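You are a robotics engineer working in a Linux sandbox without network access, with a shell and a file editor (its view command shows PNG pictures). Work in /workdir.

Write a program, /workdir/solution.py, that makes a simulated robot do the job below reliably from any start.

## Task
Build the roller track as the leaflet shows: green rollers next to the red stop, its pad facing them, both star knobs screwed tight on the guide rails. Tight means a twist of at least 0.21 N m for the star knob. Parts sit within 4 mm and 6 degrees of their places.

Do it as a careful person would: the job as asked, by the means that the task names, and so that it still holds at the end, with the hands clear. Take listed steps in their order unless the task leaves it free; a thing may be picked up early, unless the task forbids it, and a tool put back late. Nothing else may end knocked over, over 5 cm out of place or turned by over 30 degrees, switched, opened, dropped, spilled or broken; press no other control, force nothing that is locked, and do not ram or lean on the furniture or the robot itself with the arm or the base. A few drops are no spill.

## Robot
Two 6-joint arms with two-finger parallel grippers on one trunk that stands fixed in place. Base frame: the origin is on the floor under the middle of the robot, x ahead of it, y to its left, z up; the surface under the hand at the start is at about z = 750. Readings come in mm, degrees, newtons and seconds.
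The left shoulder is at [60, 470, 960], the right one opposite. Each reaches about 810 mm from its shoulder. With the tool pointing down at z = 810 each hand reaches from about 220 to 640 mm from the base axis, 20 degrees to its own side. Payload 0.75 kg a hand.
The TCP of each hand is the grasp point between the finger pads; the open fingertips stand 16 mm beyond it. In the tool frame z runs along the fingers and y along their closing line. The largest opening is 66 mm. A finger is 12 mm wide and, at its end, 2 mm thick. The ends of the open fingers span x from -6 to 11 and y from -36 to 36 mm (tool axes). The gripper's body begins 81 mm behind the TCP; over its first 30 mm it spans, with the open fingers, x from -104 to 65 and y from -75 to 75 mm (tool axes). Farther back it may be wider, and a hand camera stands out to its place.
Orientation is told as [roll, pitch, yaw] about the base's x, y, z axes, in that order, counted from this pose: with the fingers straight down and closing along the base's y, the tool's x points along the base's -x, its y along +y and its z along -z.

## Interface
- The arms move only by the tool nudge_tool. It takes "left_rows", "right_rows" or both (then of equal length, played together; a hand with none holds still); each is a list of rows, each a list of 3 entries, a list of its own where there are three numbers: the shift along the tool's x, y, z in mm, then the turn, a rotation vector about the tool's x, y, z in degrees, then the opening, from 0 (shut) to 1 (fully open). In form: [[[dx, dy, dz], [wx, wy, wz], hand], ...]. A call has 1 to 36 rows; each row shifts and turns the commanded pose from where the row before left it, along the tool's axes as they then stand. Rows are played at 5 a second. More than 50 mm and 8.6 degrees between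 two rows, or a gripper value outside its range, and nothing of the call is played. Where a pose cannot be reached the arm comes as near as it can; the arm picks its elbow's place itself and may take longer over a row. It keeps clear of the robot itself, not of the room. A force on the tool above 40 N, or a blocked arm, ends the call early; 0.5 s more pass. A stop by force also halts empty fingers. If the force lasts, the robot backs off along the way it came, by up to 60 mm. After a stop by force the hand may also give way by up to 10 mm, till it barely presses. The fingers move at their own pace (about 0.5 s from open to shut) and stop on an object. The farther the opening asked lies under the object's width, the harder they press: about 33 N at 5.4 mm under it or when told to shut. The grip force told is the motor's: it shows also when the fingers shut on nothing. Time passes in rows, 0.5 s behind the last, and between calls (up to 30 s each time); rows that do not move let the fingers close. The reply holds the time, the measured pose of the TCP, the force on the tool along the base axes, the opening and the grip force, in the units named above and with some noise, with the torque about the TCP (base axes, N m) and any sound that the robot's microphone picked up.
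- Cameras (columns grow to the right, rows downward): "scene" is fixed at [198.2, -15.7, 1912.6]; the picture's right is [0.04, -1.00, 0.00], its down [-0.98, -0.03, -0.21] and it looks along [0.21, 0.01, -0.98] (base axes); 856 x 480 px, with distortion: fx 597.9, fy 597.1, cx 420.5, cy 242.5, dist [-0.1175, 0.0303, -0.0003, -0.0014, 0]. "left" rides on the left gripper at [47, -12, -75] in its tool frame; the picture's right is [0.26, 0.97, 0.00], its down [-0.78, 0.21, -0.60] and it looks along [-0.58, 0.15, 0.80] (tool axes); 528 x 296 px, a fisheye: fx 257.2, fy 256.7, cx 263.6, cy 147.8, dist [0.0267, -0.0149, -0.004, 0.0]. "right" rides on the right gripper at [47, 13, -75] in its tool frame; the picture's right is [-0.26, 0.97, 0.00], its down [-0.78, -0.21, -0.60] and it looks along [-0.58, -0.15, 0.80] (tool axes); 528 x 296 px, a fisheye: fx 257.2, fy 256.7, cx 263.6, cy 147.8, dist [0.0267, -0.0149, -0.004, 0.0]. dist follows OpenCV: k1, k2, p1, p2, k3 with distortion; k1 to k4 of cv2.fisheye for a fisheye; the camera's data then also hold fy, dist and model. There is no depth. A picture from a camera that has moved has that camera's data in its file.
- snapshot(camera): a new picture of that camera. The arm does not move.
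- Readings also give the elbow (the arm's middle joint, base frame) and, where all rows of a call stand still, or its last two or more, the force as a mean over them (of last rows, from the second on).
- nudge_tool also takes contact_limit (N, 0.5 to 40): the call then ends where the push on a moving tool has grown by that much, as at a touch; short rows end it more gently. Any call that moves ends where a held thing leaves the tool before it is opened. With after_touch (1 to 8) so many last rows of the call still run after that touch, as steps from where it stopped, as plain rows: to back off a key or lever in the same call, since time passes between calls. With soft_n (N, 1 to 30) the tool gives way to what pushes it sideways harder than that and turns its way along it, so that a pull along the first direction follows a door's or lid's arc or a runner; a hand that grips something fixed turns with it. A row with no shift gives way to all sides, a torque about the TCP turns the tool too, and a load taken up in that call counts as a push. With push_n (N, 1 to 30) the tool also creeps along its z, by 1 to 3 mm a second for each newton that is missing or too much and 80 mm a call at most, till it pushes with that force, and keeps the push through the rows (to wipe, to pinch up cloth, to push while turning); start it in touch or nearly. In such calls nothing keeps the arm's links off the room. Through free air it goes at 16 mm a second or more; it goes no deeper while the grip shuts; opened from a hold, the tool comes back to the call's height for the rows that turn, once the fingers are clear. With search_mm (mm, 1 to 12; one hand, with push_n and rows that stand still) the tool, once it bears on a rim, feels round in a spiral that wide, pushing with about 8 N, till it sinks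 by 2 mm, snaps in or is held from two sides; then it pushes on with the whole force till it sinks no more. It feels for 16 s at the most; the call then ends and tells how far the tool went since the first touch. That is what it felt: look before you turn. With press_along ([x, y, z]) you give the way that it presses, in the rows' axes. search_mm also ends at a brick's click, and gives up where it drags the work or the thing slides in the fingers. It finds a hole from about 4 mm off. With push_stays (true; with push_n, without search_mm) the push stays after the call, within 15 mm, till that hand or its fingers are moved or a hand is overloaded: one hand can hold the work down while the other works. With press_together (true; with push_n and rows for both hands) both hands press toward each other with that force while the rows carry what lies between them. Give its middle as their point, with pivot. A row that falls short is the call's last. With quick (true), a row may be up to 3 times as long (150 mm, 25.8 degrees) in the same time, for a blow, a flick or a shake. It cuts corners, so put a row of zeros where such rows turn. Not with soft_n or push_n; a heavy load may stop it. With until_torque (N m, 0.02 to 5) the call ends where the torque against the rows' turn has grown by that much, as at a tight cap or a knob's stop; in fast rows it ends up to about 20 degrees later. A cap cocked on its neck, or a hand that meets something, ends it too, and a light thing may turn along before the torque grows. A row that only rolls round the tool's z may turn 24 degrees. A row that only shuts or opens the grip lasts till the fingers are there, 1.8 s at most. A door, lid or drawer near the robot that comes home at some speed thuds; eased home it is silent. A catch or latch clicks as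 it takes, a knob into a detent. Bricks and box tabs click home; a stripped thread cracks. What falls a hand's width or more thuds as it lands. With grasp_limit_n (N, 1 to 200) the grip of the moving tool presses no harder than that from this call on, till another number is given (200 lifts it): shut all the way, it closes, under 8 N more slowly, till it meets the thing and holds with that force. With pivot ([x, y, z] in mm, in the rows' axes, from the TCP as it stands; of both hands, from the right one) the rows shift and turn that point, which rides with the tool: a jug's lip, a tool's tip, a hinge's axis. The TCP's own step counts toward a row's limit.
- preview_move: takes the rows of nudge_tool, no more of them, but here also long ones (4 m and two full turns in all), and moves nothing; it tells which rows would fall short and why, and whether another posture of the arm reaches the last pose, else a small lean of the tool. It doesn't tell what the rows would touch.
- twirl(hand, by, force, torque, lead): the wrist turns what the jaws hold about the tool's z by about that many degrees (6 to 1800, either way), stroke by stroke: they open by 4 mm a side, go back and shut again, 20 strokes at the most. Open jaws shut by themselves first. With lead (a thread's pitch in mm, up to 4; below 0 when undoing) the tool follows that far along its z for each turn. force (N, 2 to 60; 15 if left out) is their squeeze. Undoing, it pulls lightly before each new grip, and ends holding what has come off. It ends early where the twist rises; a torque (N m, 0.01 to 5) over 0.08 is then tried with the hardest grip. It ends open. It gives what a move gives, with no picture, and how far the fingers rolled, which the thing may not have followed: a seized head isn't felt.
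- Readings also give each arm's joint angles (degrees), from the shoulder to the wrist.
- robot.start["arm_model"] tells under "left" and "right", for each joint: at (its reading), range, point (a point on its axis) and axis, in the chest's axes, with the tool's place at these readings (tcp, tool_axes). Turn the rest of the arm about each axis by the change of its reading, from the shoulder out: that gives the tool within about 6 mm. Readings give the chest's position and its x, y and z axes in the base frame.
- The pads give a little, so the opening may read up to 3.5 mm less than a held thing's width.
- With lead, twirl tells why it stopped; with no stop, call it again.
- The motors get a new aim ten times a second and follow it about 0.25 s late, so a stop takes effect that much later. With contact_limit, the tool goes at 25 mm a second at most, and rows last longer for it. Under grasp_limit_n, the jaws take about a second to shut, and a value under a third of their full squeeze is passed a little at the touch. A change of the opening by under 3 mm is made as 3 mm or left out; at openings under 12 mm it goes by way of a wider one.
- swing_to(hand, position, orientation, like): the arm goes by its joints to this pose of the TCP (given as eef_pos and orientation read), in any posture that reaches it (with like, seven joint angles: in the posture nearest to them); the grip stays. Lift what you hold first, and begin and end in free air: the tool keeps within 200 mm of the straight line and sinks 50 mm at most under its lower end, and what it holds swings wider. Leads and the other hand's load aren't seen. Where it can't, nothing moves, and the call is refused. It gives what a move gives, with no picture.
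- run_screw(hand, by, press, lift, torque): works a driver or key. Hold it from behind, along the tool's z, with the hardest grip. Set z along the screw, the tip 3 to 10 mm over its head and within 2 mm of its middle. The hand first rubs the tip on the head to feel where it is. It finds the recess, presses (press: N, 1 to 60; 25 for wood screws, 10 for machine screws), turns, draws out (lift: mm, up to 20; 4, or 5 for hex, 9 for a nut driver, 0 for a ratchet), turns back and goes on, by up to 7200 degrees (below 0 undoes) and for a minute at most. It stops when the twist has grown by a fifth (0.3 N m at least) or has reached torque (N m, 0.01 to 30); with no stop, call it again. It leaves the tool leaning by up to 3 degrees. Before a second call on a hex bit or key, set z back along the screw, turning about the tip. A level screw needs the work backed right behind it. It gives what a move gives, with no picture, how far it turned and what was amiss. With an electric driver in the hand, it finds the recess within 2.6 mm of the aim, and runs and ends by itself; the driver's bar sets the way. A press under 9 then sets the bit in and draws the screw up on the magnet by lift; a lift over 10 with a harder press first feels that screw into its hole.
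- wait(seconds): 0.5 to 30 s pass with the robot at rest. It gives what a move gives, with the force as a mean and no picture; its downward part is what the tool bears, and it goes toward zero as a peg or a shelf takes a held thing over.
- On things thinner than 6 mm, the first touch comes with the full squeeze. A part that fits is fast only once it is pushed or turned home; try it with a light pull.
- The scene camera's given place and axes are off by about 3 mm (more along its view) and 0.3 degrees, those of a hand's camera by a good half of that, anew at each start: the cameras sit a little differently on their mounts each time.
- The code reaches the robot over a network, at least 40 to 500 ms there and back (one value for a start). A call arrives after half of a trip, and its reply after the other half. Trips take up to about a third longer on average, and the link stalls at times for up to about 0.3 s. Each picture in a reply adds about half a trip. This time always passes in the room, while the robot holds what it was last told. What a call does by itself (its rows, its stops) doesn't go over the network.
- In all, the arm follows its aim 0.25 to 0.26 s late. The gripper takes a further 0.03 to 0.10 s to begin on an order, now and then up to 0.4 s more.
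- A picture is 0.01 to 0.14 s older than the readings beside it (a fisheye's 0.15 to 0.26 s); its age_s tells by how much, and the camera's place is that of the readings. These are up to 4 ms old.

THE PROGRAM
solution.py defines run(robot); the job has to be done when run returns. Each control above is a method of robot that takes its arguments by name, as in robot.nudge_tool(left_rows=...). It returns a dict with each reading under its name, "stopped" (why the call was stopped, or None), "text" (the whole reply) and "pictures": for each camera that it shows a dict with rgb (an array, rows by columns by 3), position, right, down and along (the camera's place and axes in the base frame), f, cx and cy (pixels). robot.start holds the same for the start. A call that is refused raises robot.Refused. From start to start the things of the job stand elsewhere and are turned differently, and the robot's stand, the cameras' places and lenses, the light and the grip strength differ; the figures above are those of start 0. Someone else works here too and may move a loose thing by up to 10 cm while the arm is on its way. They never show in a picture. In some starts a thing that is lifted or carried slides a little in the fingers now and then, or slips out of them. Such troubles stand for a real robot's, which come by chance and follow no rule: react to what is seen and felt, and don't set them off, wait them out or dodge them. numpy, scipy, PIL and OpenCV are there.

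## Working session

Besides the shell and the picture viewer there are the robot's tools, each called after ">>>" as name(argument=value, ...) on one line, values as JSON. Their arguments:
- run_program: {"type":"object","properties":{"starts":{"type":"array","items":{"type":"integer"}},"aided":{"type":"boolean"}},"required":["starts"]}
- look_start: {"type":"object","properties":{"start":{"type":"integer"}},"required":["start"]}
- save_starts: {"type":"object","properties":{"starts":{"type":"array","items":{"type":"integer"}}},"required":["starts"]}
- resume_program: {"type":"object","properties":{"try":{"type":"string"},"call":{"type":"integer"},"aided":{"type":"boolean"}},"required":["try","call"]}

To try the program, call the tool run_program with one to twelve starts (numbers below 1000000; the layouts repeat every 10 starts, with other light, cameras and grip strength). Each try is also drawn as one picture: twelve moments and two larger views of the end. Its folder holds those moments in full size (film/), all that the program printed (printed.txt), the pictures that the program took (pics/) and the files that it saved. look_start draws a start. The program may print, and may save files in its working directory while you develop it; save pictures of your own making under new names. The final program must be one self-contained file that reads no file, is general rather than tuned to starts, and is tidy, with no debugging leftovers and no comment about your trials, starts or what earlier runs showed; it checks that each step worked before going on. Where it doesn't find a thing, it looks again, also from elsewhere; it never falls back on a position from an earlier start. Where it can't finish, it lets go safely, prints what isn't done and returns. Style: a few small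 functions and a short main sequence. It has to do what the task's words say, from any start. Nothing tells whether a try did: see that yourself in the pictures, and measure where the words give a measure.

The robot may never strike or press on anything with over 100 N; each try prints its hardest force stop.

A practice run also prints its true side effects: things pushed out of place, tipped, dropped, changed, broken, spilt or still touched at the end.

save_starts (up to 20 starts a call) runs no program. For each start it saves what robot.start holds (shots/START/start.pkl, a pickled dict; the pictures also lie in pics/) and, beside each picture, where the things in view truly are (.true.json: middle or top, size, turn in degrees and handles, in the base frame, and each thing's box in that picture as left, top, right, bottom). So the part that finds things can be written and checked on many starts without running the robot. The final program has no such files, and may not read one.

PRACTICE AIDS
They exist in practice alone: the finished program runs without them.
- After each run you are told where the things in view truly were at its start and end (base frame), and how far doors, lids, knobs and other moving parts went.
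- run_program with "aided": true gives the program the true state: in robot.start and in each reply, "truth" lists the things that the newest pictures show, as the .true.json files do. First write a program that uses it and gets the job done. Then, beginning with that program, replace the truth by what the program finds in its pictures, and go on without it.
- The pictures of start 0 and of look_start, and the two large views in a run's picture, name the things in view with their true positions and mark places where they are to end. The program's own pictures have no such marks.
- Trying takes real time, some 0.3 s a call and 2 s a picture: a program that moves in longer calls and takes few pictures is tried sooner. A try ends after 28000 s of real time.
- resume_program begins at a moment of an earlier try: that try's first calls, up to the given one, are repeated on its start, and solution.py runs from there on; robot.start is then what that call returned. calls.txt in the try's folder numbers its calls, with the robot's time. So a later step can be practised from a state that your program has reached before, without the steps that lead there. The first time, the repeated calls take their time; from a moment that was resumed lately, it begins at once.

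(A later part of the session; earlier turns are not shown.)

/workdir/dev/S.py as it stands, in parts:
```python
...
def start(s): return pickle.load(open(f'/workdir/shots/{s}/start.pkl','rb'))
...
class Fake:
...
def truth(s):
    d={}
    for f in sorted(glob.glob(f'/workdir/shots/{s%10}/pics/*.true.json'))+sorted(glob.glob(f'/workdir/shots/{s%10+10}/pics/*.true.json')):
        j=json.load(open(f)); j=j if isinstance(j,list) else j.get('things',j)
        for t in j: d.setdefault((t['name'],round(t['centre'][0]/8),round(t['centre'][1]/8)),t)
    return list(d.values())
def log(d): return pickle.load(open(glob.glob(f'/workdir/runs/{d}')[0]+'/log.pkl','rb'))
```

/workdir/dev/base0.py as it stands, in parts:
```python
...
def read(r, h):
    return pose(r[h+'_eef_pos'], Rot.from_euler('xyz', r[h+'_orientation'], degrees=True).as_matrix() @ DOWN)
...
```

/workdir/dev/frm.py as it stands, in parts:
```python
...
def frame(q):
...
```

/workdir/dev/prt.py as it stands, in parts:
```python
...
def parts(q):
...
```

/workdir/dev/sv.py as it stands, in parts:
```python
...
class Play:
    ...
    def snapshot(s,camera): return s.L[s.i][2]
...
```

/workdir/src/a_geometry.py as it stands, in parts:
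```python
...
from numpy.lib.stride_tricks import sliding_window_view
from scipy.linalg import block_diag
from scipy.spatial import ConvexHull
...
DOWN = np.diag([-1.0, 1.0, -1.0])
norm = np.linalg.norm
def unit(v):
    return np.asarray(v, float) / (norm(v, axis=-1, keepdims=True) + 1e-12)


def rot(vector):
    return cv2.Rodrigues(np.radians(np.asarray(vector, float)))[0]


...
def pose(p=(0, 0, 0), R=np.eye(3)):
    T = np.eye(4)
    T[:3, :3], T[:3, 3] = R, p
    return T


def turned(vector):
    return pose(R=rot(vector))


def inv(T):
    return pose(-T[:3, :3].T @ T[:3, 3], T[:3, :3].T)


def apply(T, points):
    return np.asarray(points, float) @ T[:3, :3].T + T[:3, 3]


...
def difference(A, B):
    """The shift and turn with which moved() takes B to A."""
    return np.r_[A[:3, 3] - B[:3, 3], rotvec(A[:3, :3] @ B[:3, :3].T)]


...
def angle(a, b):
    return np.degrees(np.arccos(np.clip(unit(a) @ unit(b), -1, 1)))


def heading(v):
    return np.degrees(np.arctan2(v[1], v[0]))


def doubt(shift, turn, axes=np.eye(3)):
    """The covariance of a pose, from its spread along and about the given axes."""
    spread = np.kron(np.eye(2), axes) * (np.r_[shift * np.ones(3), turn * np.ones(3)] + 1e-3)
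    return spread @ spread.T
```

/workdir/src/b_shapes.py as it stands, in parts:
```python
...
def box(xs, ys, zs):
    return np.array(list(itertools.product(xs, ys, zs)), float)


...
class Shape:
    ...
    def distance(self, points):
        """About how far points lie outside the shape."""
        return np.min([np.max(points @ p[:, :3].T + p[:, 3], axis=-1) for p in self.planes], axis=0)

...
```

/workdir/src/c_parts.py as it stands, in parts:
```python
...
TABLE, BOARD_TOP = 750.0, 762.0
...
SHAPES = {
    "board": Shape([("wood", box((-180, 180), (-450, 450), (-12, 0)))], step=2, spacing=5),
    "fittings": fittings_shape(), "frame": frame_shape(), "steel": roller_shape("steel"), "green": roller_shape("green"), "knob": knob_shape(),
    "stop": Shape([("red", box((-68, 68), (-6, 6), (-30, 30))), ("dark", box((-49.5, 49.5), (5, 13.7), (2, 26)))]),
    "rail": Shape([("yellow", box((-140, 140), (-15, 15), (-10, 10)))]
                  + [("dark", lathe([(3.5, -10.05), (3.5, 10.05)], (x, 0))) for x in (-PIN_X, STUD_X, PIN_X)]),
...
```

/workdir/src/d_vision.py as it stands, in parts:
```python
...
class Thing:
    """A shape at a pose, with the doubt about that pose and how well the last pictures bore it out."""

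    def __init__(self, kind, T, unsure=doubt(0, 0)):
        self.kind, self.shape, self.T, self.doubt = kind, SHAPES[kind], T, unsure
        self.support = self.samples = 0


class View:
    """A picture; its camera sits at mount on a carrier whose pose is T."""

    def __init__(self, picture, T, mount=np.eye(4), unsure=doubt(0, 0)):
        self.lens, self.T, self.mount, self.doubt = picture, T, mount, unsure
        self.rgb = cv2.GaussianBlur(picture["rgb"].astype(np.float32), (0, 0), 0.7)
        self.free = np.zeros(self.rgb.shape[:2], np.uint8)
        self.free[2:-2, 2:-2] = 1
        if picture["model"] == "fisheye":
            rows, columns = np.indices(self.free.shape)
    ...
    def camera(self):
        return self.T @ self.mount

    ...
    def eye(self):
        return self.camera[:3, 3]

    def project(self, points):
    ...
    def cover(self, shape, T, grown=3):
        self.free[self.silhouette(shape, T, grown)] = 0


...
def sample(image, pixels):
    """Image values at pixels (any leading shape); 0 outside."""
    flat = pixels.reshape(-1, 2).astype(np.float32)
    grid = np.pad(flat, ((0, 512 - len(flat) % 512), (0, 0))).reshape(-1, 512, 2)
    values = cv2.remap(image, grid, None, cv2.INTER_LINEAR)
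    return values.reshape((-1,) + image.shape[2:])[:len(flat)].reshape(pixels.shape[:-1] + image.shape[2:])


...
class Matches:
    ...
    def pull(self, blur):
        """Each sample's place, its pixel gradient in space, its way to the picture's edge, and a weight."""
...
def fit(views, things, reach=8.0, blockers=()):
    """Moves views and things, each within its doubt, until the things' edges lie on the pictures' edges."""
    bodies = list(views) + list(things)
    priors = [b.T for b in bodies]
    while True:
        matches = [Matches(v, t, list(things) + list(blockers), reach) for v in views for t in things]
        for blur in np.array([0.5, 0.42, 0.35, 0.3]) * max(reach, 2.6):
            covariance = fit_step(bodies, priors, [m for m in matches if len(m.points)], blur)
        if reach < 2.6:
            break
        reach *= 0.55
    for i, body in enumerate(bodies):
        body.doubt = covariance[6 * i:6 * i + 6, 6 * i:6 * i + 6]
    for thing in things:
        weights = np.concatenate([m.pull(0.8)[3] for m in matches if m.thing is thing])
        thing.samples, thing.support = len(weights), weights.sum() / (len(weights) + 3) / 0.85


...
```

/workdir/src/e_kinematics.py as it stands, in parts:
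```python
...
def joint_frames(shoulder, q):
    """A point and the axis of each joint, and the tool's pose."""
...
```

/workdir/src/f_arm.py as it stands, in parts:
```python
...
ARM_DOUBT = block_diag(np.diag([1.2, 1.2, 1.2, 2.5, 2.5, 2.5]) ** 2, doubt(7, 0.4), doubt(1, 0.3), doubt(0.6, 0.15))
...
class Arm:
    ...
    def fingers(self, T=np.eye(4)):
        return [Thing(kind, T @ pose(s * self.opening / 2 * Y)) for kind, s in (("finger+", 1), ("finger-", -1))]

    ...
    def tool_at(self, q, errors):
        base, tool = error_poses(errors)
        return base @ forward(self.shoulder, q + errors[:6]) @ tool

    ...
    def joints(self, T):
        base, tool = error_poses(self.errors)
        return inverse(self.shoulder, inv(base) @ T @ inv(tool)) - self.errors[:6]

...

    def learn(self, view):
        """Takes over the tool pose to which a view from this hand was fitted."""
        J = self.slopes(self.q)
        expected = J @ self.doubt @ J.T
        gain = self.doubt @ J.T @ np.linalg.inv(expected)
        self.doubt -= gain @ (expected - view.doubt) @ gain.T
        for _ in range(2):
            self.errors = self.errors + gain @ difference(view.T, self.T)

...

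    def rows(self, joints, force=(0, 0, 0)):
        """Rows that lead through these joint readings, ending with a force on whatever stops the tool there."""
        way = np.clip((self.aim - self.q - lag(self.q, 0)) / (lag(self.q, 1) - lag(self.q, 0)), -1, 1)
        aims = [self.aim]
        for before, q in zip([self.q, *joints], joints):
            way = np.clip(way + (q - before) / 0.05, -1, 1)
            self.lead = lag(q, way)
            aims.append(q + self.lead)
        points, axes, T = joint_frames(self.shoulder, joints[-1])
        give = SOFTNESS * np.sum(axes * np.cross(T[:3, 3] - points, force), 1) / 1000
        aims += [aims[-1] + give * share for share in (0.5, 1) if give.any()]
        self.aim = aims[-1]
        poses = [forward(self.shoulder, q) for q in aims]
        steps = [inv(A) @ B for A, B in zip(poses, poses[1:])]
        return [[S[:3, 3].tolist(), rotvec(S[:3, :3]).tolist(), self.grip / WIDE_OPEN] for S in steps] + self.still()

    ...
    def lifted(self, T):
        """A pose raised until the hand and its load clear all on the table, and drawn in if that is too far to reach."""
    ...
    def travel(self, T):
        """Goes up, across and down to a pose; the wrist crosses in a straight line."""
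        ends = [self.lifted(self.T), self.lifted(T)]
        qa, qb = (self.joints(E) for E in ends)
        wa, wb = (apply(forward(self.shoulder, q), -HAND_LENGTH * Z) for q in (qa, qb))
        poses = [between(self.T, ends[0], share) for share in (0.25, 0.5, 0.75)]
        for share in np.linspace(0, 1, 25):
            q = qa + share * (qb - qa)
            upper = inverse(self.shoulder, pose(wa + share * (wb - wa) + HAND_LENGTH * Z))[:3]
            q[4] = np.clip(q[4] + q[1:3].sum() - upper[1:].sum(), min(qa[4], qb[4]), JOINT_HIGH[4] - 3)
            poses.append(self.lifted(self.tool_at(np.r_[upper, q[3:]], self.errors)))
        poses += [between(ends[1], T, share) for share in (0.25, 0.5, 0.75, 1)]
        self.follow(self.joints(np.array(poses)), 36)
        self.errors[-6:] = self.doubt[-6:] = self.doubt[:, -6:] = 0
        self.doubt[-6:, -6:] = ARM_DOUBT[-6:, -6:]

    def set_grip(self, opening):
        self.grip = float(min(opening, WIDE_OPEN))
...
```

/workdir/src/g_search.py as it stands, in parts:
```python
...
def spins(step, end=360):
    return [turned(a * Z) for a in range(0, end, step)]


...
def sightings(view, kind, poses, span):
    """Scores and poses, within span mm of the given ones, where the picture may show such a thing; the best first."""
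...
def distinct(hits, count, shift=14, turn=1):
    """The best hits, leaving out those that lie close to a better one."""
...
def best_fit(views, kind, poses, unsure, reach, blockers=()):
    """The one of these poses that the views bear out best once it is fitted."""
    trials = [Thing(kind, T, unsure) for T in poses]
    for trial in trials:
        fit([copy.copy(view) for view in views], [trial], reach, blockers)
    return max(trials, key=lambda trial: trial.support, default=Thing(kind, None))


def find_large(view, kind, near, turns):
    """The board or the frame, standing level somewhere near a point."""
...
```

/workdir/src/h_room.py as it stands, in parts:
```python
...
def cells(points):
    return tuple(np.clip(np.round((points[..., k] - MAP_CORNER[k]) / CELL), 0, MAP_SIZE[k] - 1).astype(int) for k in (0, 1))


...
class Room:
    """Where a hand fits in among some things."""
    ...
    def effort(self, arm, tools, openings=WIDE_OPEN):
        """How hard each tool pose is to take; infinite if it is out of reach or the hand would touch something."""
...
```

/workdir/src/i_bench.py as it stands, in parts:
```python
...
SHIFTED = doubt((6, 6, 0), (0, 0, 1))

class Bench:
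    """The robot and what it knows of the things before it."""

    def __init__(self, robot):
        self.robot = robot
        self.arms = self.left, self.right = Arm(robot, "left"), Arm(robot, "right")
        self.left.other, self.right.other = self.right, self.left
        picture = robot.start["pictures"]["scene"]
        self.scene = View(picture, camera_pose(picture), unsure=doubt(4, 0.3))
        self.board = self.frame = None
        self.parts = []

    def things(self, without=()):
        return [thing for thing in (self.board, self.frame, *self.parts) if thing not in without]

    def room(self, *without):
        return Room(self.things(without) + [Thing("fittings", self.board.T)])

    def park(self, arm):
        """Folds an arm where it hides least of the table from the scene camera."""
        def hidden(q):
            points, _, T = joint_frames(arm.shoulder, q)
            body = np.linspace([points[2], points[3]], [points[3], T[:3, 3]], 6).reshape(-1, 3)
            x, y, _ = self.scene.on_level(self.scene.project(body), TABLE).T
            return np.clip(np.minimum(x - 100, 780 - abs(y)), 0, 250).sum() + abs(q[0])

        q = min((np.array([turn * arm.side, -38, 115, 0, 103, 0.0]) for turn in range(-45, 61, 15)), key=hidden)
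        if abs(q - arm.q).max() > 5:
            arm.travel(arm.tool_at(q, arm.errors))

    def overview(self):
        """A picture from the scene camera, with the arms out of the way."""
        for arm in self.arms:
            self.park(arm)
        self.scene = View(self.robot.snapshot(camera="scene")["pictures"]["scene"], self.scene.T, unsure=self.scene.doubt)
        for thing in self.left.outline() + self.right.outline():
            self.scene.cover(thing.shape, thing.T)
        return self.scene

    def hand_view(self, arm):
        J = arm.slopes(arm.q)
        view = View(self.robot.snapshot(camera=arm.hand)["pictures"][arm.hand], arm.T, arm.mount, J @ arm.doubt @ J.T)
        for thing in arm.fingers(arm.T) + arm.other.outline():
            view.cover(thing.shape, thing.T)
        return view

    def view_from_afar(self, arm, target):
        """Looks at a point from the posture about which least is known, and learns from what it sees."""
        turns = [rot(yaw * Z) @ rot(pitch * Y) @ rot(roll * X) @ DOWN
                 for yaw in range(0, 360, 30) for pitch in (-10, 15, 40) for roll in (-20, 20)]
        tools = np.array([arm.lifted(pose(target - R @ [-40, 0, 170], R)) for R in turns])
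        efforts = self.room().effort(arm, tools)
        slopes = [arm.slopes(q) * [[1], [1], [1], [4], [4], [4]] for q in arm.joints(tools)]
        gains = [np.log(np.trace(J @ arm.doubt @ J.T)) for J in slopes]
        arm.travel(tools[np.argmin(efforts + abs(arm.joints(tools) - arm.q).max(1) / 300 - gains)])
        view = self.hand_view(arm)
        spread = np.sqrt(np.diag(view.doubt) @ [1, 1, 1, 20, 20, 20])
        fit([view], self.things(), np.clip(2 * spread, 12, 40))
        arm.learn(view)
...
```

View /workdir/v/a.png

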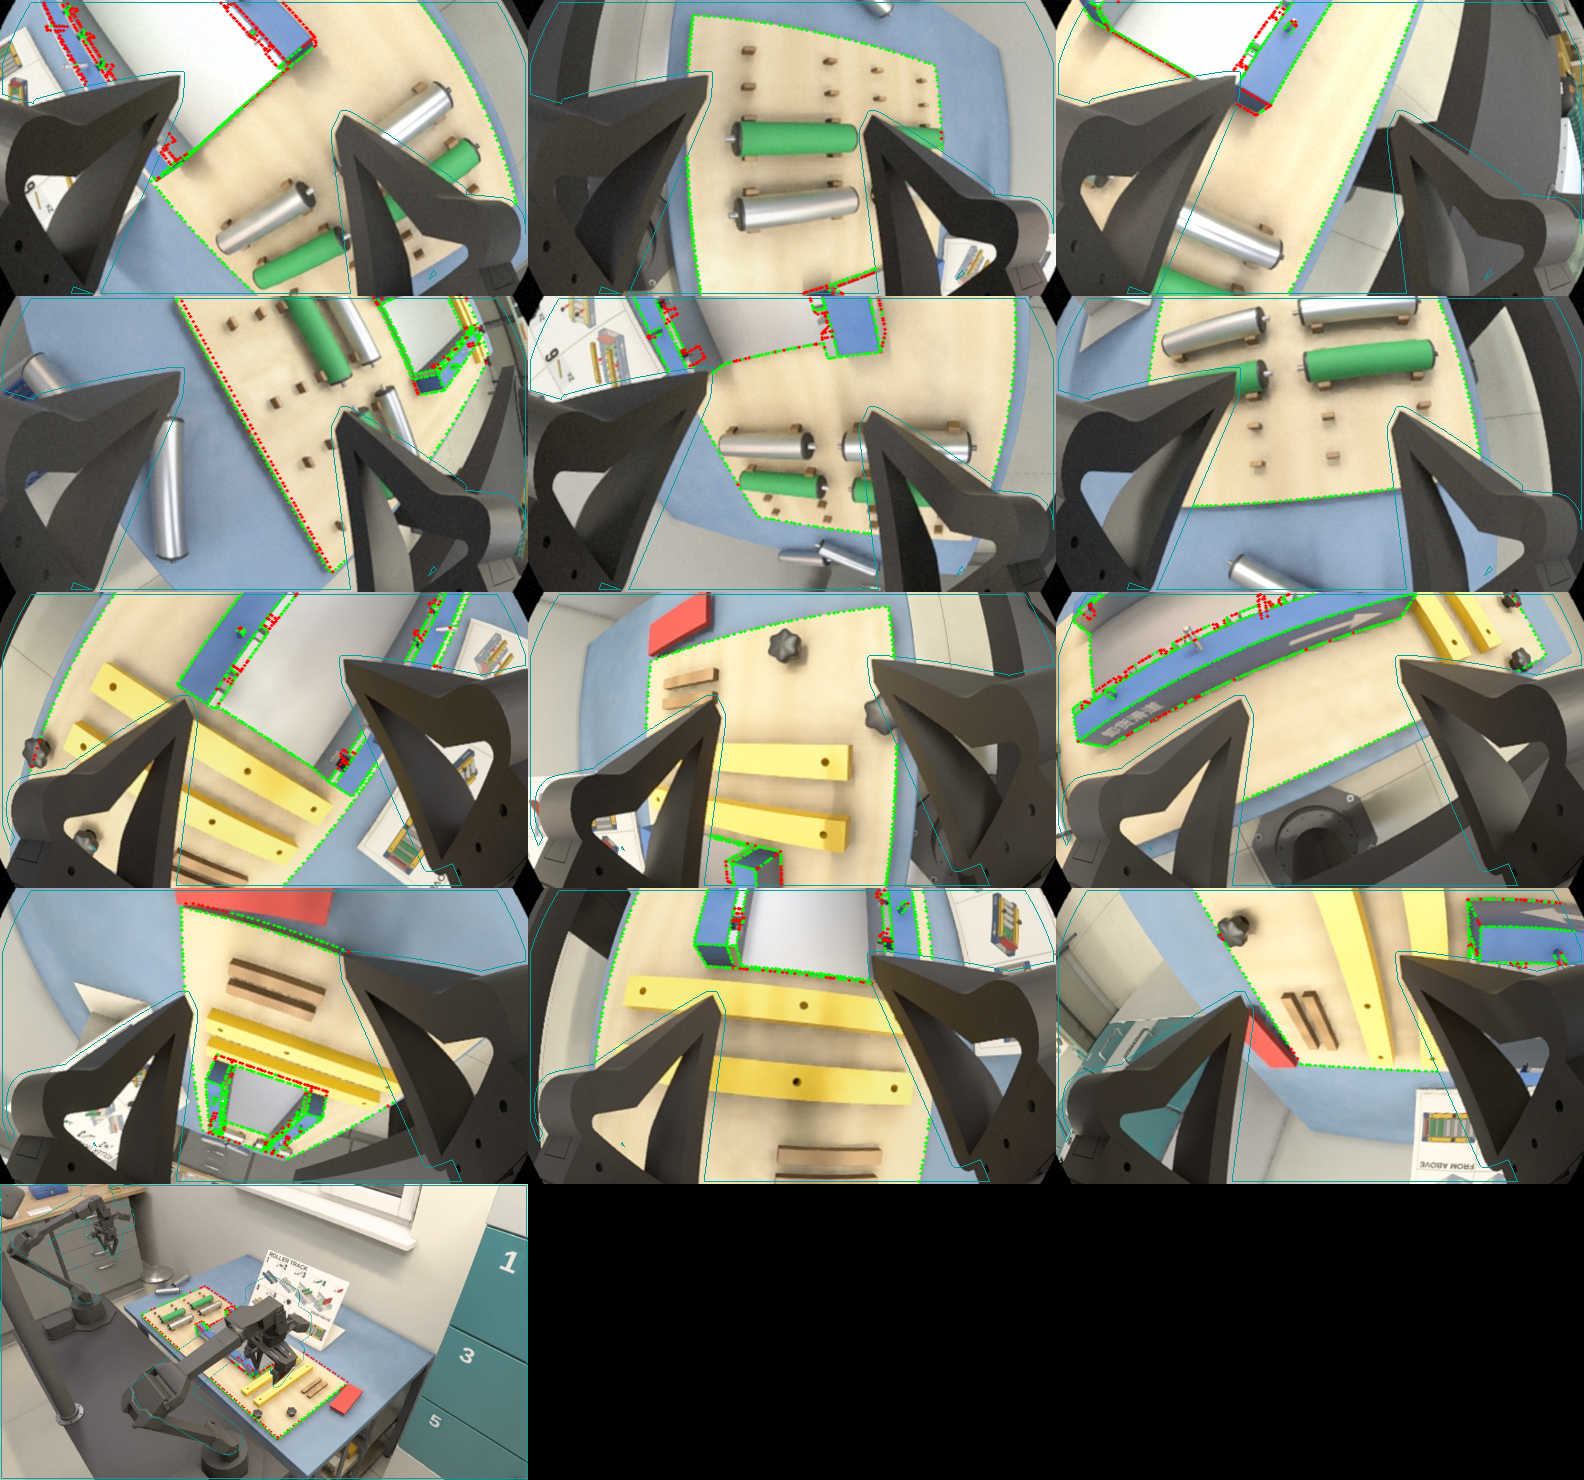

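```bash
cd /workdir/src; python3 - <<'E'
d=open('d_vision.py').read()
d=d.replace('''        weights = np.concatenate([m.pull(0.8)[3] for m in matches if m.thing is thing])
        thing.samples, thing.support = len(weights), weights.sum() / (len(weights) + 3) / 0.85
''','''        _, gradients, _, weights = (np.concatenate(x) for x in zip(*[m.pull(1.0) for m in matches if m.thing is thing]))
        thing.samples, thing.support = len(weights), support(unit(gradients), weights / 0.85)


def support(ways, weights):
    """The share of edge samples that found an edge: of all, and of those that face the worst way."""
    overall = weights.sum() / (len(weights) + 3)
    worst = eigh(ways.T * weights @ ways + overall * np.eye(3), ways.T @ ways + np.eye(3), eigvals_only=True)[0]
    return np.sqrt(overall * max(worst, 0))
''')
open('d_vision.py','w').write(d)
a=open('a_geometry.py').read().replace("import block_diag","import block_diag, eigh"); open('a_geometry.py','w').write(a)

c=open('c_parts.py').read()
c=c.rstrip('\n')+'''
COUNTS = {"rail": 2, "stop": 1, "green": 2, "knob": 2, "steel": 4}
# The ways in which a part can lie: its turn, the height of its middle, and the turn about z after which it looks the same.
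RESTS = {"steel": [(0 * X, 15, 180)], "green": [(0 * X, 15, 180)], "rail": [(0 * X, 10, 360), (90 * X, 15, 360)],
         "stop": [(0 * X, 30, 360), (90 * X, 6, 360), (-90 * X, 13.7, 360), (180 * X, 30, 360)],
         "knob": [(0 * X, 13, 60), (90 * X, 15, 360), (180 * X, 13, 60)]}


'''
open('c_parts.py','w').write(c)

f=open('f_arm.py').read()
i=f.index('    def learn'); j=f.index('    def rows')
f=f[:i]+'''    def forget_spot(self):
        self.errors[-6:] = self.doubt[-6:] = self.doubt[:, -6:] = 0
        self.doubt[-6:, -6:] = ARM_DOUBT[-6:, -6:]

    def learn(self, view, things, reach=10.0):
        """Fits a view from this hand and the things in it, and takes over the tool pose that comes out."""
        J = self.slopes(view.q)
        view.T, view.doubt = self.tool_at(view.q, self.errors), J @ self.doubt @ J.T
        expected = view.doubt
        fit([view], things, np.clip(2 * np.sqrt(np.diag(expected) @ [1, 1, 1, 20, 20, 20]), reach, 40))
        gain = self.doubt @ J.T @ np.linalg.inv(expected)
        self.doubt = self.doubt - gain @ (expected - view.doubt) @ gain.T
        self.doubt[-6:, -6:] += ARM_DOUBT[-6:, -6:] / 4
        for _ in range(2):
            self.errors = self.errors + gain @ difference(view.T, self.tool_at(view.q, self.errors))

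    def outline(self, q):
        """The things that this arm is made of, for telling what it hides."""
        points, T = joint_frames(self.shoulder, q + self.errors[:6])[0], self.tool_at(q, self.errors)
        links = [pose(a, rot(heading(b - a) * Z) @ rot(angle(b - a, Z) * Y)) for a, b in (points[1:3], points[2:4])]
        return self.fingers(T) + [Thing("hand", T)] + [Thing("link", link) for link in links]

'''+f[j:]
f=f.replace('''        self.errors[-6:] = self.doubt[-6:] = self.doubt[:, -6:] = 0
        self.doubt[-6:, -6:] = ARM_DOUBT[-6:, -6:]

    def set_grip''','''        self.forget_spot()

    def set_grip''')
open('f_arm.py','w').write(f)

b=open('i_bench.py').read()
i=b.index('    def park')
b=b[:i]+'''    def park(self, arm):
        """Folds an arm where it hides least of the table from the scene camera."""
        table = box(range(240, 730, 60), range(-600, 601, 60), [TABLE + 20])

        def hidden(q):
            hides = [t.shape.hides(apply(inv(t.T), self.scene.eye), apply(inv(t.T), table), 10) for t in arm.outline(q)]
            return np.any(hides, axis=0).sum() + abs(q[0]) / 50

        q = min((np.array([turn * arm.side, -45, 125, 0, 100, 0.0]) for turn in range(-45, 76, 15)), key=hidden)
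        if abs(q - arm.q).max() > 5:
            arm.travel(arm.tool_at(q, arm.errors))

    def overview(self):
        """A picture from the scene camera, with the arms out of the way."""
        for arm in self.arms:
            self.park(arm)
        self.scene = View(self.robot.snapshot(camera="scene")["pictures"]["scene"], self.scene.T, unsure=self.scene.doubt)
        for thing in self.left.outline(self.left.q) + self.right.outline(self.right.q):
            self.scene.cover(thing.shape, thing.T)
        return self.scene

    def hand_view(self, arm):
        view = View(self.robot.snapshot(camera=arm.hand)["pictures"][arm.hand], arm.T, arm.mount, q=arm.q)
        for thing in arm.fingers(arm.T) + arm.other.outline(arm.other.q):
            view.cover(thing.shape, thing.T)
        return view

    def view_from_afar(self, arm, target):
        """Looks at a point from the posture about which least is known, and learns from what it sees."""
        turns = [rot(yaw * Z) @ rot(pitch * Y) @ rot(roll * X) @ DOWN
                 for yaw in range(0, 360, 30) for pitch in (-15, 5, 25) for roll in (-15, 15)]
        tools = np.array([arm.lifted(pose(target - R @ [-50, 0, 210], R)) for R in turns])
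        efforts = self.room().effort(arm, tools)
        slopes = [arm.slopes(q) * [[1], [1], [1], [4], [4], [4]] for q in arm.joints(tools)]
        gains = [np.log(np.trace(J @ arm.doubt @ J.T)) for J in slopes]
        arm.travel(tools[np.argmin(efforts + abs(arm.joints(tools) - arm.q).max(1) / 300 - gains)])
        view = self.hand_view(arm)
        arm.learn(view, self.things())
        return view

    def find(self, kind, view, witnesses, near=None):
        """Adds the missing parts of a kind that one view suggests and that the witnesses (views) bear out."""
        ground = Room([self.board, self.frame, *self.fitted]).far
        step = 150 if view is self.scene else 50
        spots = box(np.arange(-225, 226, step) + self.board.T[0, 3], np.arange(-600, 601, step), [0])
        spots[:, 2] = ground[cells(spots)]
        spots = spots[norm(spots - view.eye, axis=1) < 10 * step + 1000 * (view is self.scene)]
        if near is not None:
            spots = spots[norm(spots - near, axis=1) < 130 + step]
        turn = int(600 / SHAPES[kind].radius)
        poses = [pose(spot + height * Z) @ spin @ turned(tilt) for spot in spots
                 for tilt, height, period in RESTS[kind][:2] for spin in spins(turn, min(period, 180))]
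        for score, T in distinct(sightings(view, kind, poses, 0.6 * step), 16, shift=25, turn=25):
            if self.missing(kind) and not self.taken(kind, T):
                part = self.identify(kind, T, view.eye, witnesses, ground)
                note("  cand", kind, score, part.T[:3, 3].round(), part.support, part.samples)
                if part.support > GOOD and not self.taken(kind, part.T):
                    self.parts.append(part)

    def identify(self, kind, T, eye, views, ground):
        """The way of lying that the views bear out best, for a part that was sighted at about this pose."""
        sight = T[:3, 3] + np.outer(np.arange(120, -120, -2), unit(eye - T[:3, 3]))
        poses = []
        for tilt, height, period in RESTS[kind]:
            at = pose(sight[np.argmax(sight[:, 2] < ground[cells(sight)] + height)], rot(heading(T[:, 0]) * Z))
            poses += [at @ spin @ turned(tilt) for spin in spins(30 if kind == "knob" else 180, period)]
        views = [view for view in views if sample(view.free, view.project(apply(T, SHAPES[kind].corners))).any()]
        return best_fit(views, kind, poses, LOOSE, 8, self.things())

    def taken(self, kind, T):
        """Whether a known thing is where this one would be."""
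        core = apply(T, np.outer(np.linspace(-0.6, 0.6, 9), SHAPES[kind].radius * X))
        return any(thing.shape.distance(apply(inv(thing.T), core)).min() < 0 for thing in self.things([self.board]))

    def missing(self, kind):
        return COUNTS[kind] - sum(part.kind == kind for part in self.parts)

    def survey(self):
        view = self.overview()
        self.board = find_large(view, "board", (495, 0, BOARD_TOP), [turned(a * Z) for a in range(-12, 13, 2)])
        self.frame = find_large(view, "frame", self.board.T[:3, 3], spins(3, 180))
        self.frame = best_fit([view], "frame", [self.frame.T @ R for R in spins(180)], SHIFTED, 5)
        self.board.doubt, self.frame.doubt = SHIFTED, doubt(0, 0)
        views = [view]
        for arm in self.arms:
            for x, y in ((0, 130), (-90, 400), (-90, 100), (80, 420), (30, 180), (-20, 330)):
                views.append(self.view_from_afar(arm, apply(self.board.T, (x, y * arm.side, 0))))
            self.park(arm)
        return views


'''
b=b.replace("        self.parts = []\n","        self.parts, self.fitted = [], []\n").replace("\n\n\nclass Bench","\nLOOSE = doubt((12, 12, 5), (4, 4, 12))\nGOOD = 0.5\n\n\nclass Bench")
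open('i_bench.py','w').write(b)
d=open('d_vision.py').read()
d=d.replace('''unsure=doubt(0, 0)):
        self.lens, self.T, self.mount, self.doubt = picture, T, mount, unsure''','''unsure=doubt(0, 0), q=None):
        self.lens, self.T, self.mount, self.doubt, self.q = picture, T, mount, unsure, q''').replace("whose pose is T.","whose pose is T (an arm's joints read q).")
open('d_vision.py','w').write(d)
E
cd ../dev; cat >> S.py <<'E'
NOTES=[]
def note(*a): NOTES.append(' '.join(f'{x:.2f}' if isinstance(x,(float,np.floating)) else str(x) for x in a))
KIND={'steel roller':'steel','green brake roller':'green','red end stop':'stop','yellow guide rail':'rail','star knob':'knob','blue track frame':'frame','roller track board':'board'}
def compare(b,T):
    o=[]
    for p in b.parts:
        t=min((t for t in T if KIND.get(t['name'])==p.kind),key=lambda t:norm(t['centre']-p.T[:3,3])); e=norm(t['centre']-p.T[:3,3])
        o.append(f"{p.kind[:3]} {e:.0f}/{p.support:.2f}"+(f"/t{angle(p.T[:3,2],Z):.0f}:{t['tilt']}" if p.kind in('stop','knob') else '')+(f"/h{heading(p.T[:,0]):.0f}" if p.kind=='rail' else '')+('!!' if e>20 else ''))
    return ' '.join(o)+' MISSING '*any(b.missing(k) for k in COUNTS)+' '.join(k for k in COUNTS if b.missing(k))
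E
cat > t.py <<'E'
from S import *
for s in map(int,sys.argv[1:]):
    st=start(s); t0=time.time(); R=Fake(st); R.snapshot=lambda camera:st; b=Bench(R); b.park=lambda a:0; b.view_from_afar=lambda *a:0
    v=b.survey()[0]; t1=time.time(); NOTES.clear()
    for k in COUNTS: b.find(k,v,[v])
    print(s,'%.0f+%.0fs'%(t1-t0,time.time()-t1),len(NOTES),compare(b,truth(s)))
E
export OMP_NUM_THREADS=1 OPENBLAS_NUM_THREADS=1; python3 t.py 0 1 2 3 4 5 6 7 8 9 > /tmp/o1 & python3 t.py 10 11 12 13 14 15 16 17 18 19 > /tmp/o2; wait; cat /tmp/o1 /tmp/o2
```

```text
0 3+19s 25 rai 8/0.93/h-180 rai 9/0.94/h-180 sto 7/0.91/t180:0 kno 7/0.90/t0:0 kno 10/0.71/t89:90 ste 790/0.52!! MISSING green steel
1 3+15s 19 rai 11/0.93/h-180 rai 12/0.93/h-180 sto 13/0.79/t2:0 gre 18/0.90 kno 11/0.90/t0:0 kno 11/0.90/t0:0 MISSING green steel
2 3+18s 19 rai 3/0.87/h-180 rai 5/0.91/h-180 sto 4/0.87/t90:94 gre 7/0.89 gre 7/0.80 kno 4/0.89/t0:0 kno 760/0.74/t0:0!! ste 36/0.54!! ste 785/0.53!! MISSING steel
3 3+22s 26 rai 106/0.55/h0!! rai 6/0.90/h180 sto 2/0.90/t179:0 gre 6/0.88 gre 5/0.90 kno 6/0.89/t0:0 kno 438/0.79/t179:0!! MISSING steel
4 3+17s 21 rai 5/0.93/h-180 rai 5/0.97/h-180 sto 3/0.92/t89:90 gre 8/0.92 gre 6/0.86 kno 4/0.88/t1:0 kno 4/0.84/t1:0 MISSING steel
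5 2+17s 27 rai 4/0.92/h-180 rai 4/0.93/h-180 sto 7/0.87/t179:0 gre 3/0.85 kno 4/0.89/t0:0 kno 4/0.89/t1:0 ste 15/0.60 MISSING green steel
6 2+28s 26 rai 3/0.87/h180 rai 2/0.88/h180 gre 3/0.90 gre 2/0.90 kno 4/0.89/t89:0 kno 12/0.84/t0:0 ste 758/0.53!! MISSING stop steel
7 2+20s 26 rai 3/0.91/h-0 rai 127/0.55/h-180!! sto 9/0.75/t174:0 gre 7/0.86 gre 7/0.87 kno 677/0.75/t90:0!! kno 495/0.76/t0:0!! ste 903/0.53!! MISSING steel
8 2+16s 26 rai 4/0.92/h180 rai 5/0.89/h180 sto 8/0.85/t1:0 gre 7/0.83 kno 5/0.88/t0:0 kno 7/0.86/t1:180 MISSING green steel
9 2+20s 31 rai 2/0.88/h-180 rai 3/0.88/h180 sto 3/0.92/t179:0 gre 4/0.85 kno 12/0.86/t0:0 kno 384/0.76/t180:0!! MISSING green steel
10 3+27s 24 rai 4/0.92/h-180 rai 4/0.91/h-180 sto 3/0.86/t1:0 gre 5/0.69 kno 3/0.92/t0:0 kno 5/0.77/t1:90 ste 125/0.57!! MISSING green steel
11 2+20s 21 rai 5/0.92/h-180 rai 5/0.92/h-180 sto 11/0.78/t1:0 gre 6/0.92 kno 5/0.88/t0:0 kno 3/0.87/t179:0 ste 704/0.53!! MISSING green steel
12 4+23s 25 rai 10/0.90/h-179 rai 673/0.50/h-179!! sto 19/0.87/t89:94 gre 7/0.89 gre 8/0.82 kno 7/0.89/t0:180 kno 442/0.78/t0:0!! MISSING steel
13 3+19s 27 rai 528/0.54/h-0!! rai 107/0.54/h-173!! gre 13/0.92 gre 16/0.74 kno 12/0.88/t0:0 kno 12/0.87/t0:0 ste 17/0.75 ste 243/0.51!! ste 629/0.53!! MISSING stop steel
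14 3+24s 21 rai 9/0.92/h-180 rai 9/0.91/h-180 sto 10/0.88/t91:90 gre 10/0.90 gre 11/0.88 kno 9/0.90/t1:0 kno 8/0.90/t1:0 ste 107/0.52!! MISSING steel
15 3+15s 18 rai 4/0.92/h-180 rai 4/0.91/h-180 sto 6/0.84/t1:0 gre 4/0.77 kno 3/0.91/t0:0 kno 2/0.91/t0:0 MISSING green steel
16 2+15s 23 rai 9/0.92/h-180 rai 9/0.92/h-180 sto 8/0.93/t1:0 kno 8/0.90/t0:0 kno 8/0.89/t1:0 MISSING green steel
17 2+17s 22 rai 4/0.92/h-180 rai 4/0.92/h-180 sto 5/0.87/t0:0 gre 6/0.91 gre 4/0.85 kno 4/0.88/t1:0 kno 705/0.73/t90:0!! ste 674/0.50!! MISSING steel
18 3+17s 34 rai 7/0.93/h180 sto 12/0.90/t179:0 gre 9/0.89 gre 9/0.85 kno 4/0.89/t0:180 kno 6/0.90/t0:0 ste 708/0.68!! MISSING rail steel
19 3+16s 22 rai 6/0.89/h180 rai 286/0.68/h90!! sto 9/0.90/t180:0 gre 5/0.87 gre 5/0.89 kno 11/0.88/t0:0 kno 4/0.86/t0:0 ste 792/0.61!! MISSING steel/workdir/src/g_search.py:32: RuntimeWarning: Mean of empty slice.
  scores = sliding_window_view(maps, (2 * span + 1,) * 2, (1, 2))[way, row, column].mean(0)
numpy/_core/_methods.py:136: RuntimeWarning: invalid value encountered in divide
  ret = um.true_divide(
/workdir/src/g_search.py:32: RuntimeWarning: Mean of empty slice.
  scores = sliding_window_view(maps, (2 * span + 1,) * 2, (1, 2))[way, row, column].mean(0)
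numpy/_core/_methods.py:136: RuntimeWarning: invalid value encountered in divide
  ret = um.true_divide(
```

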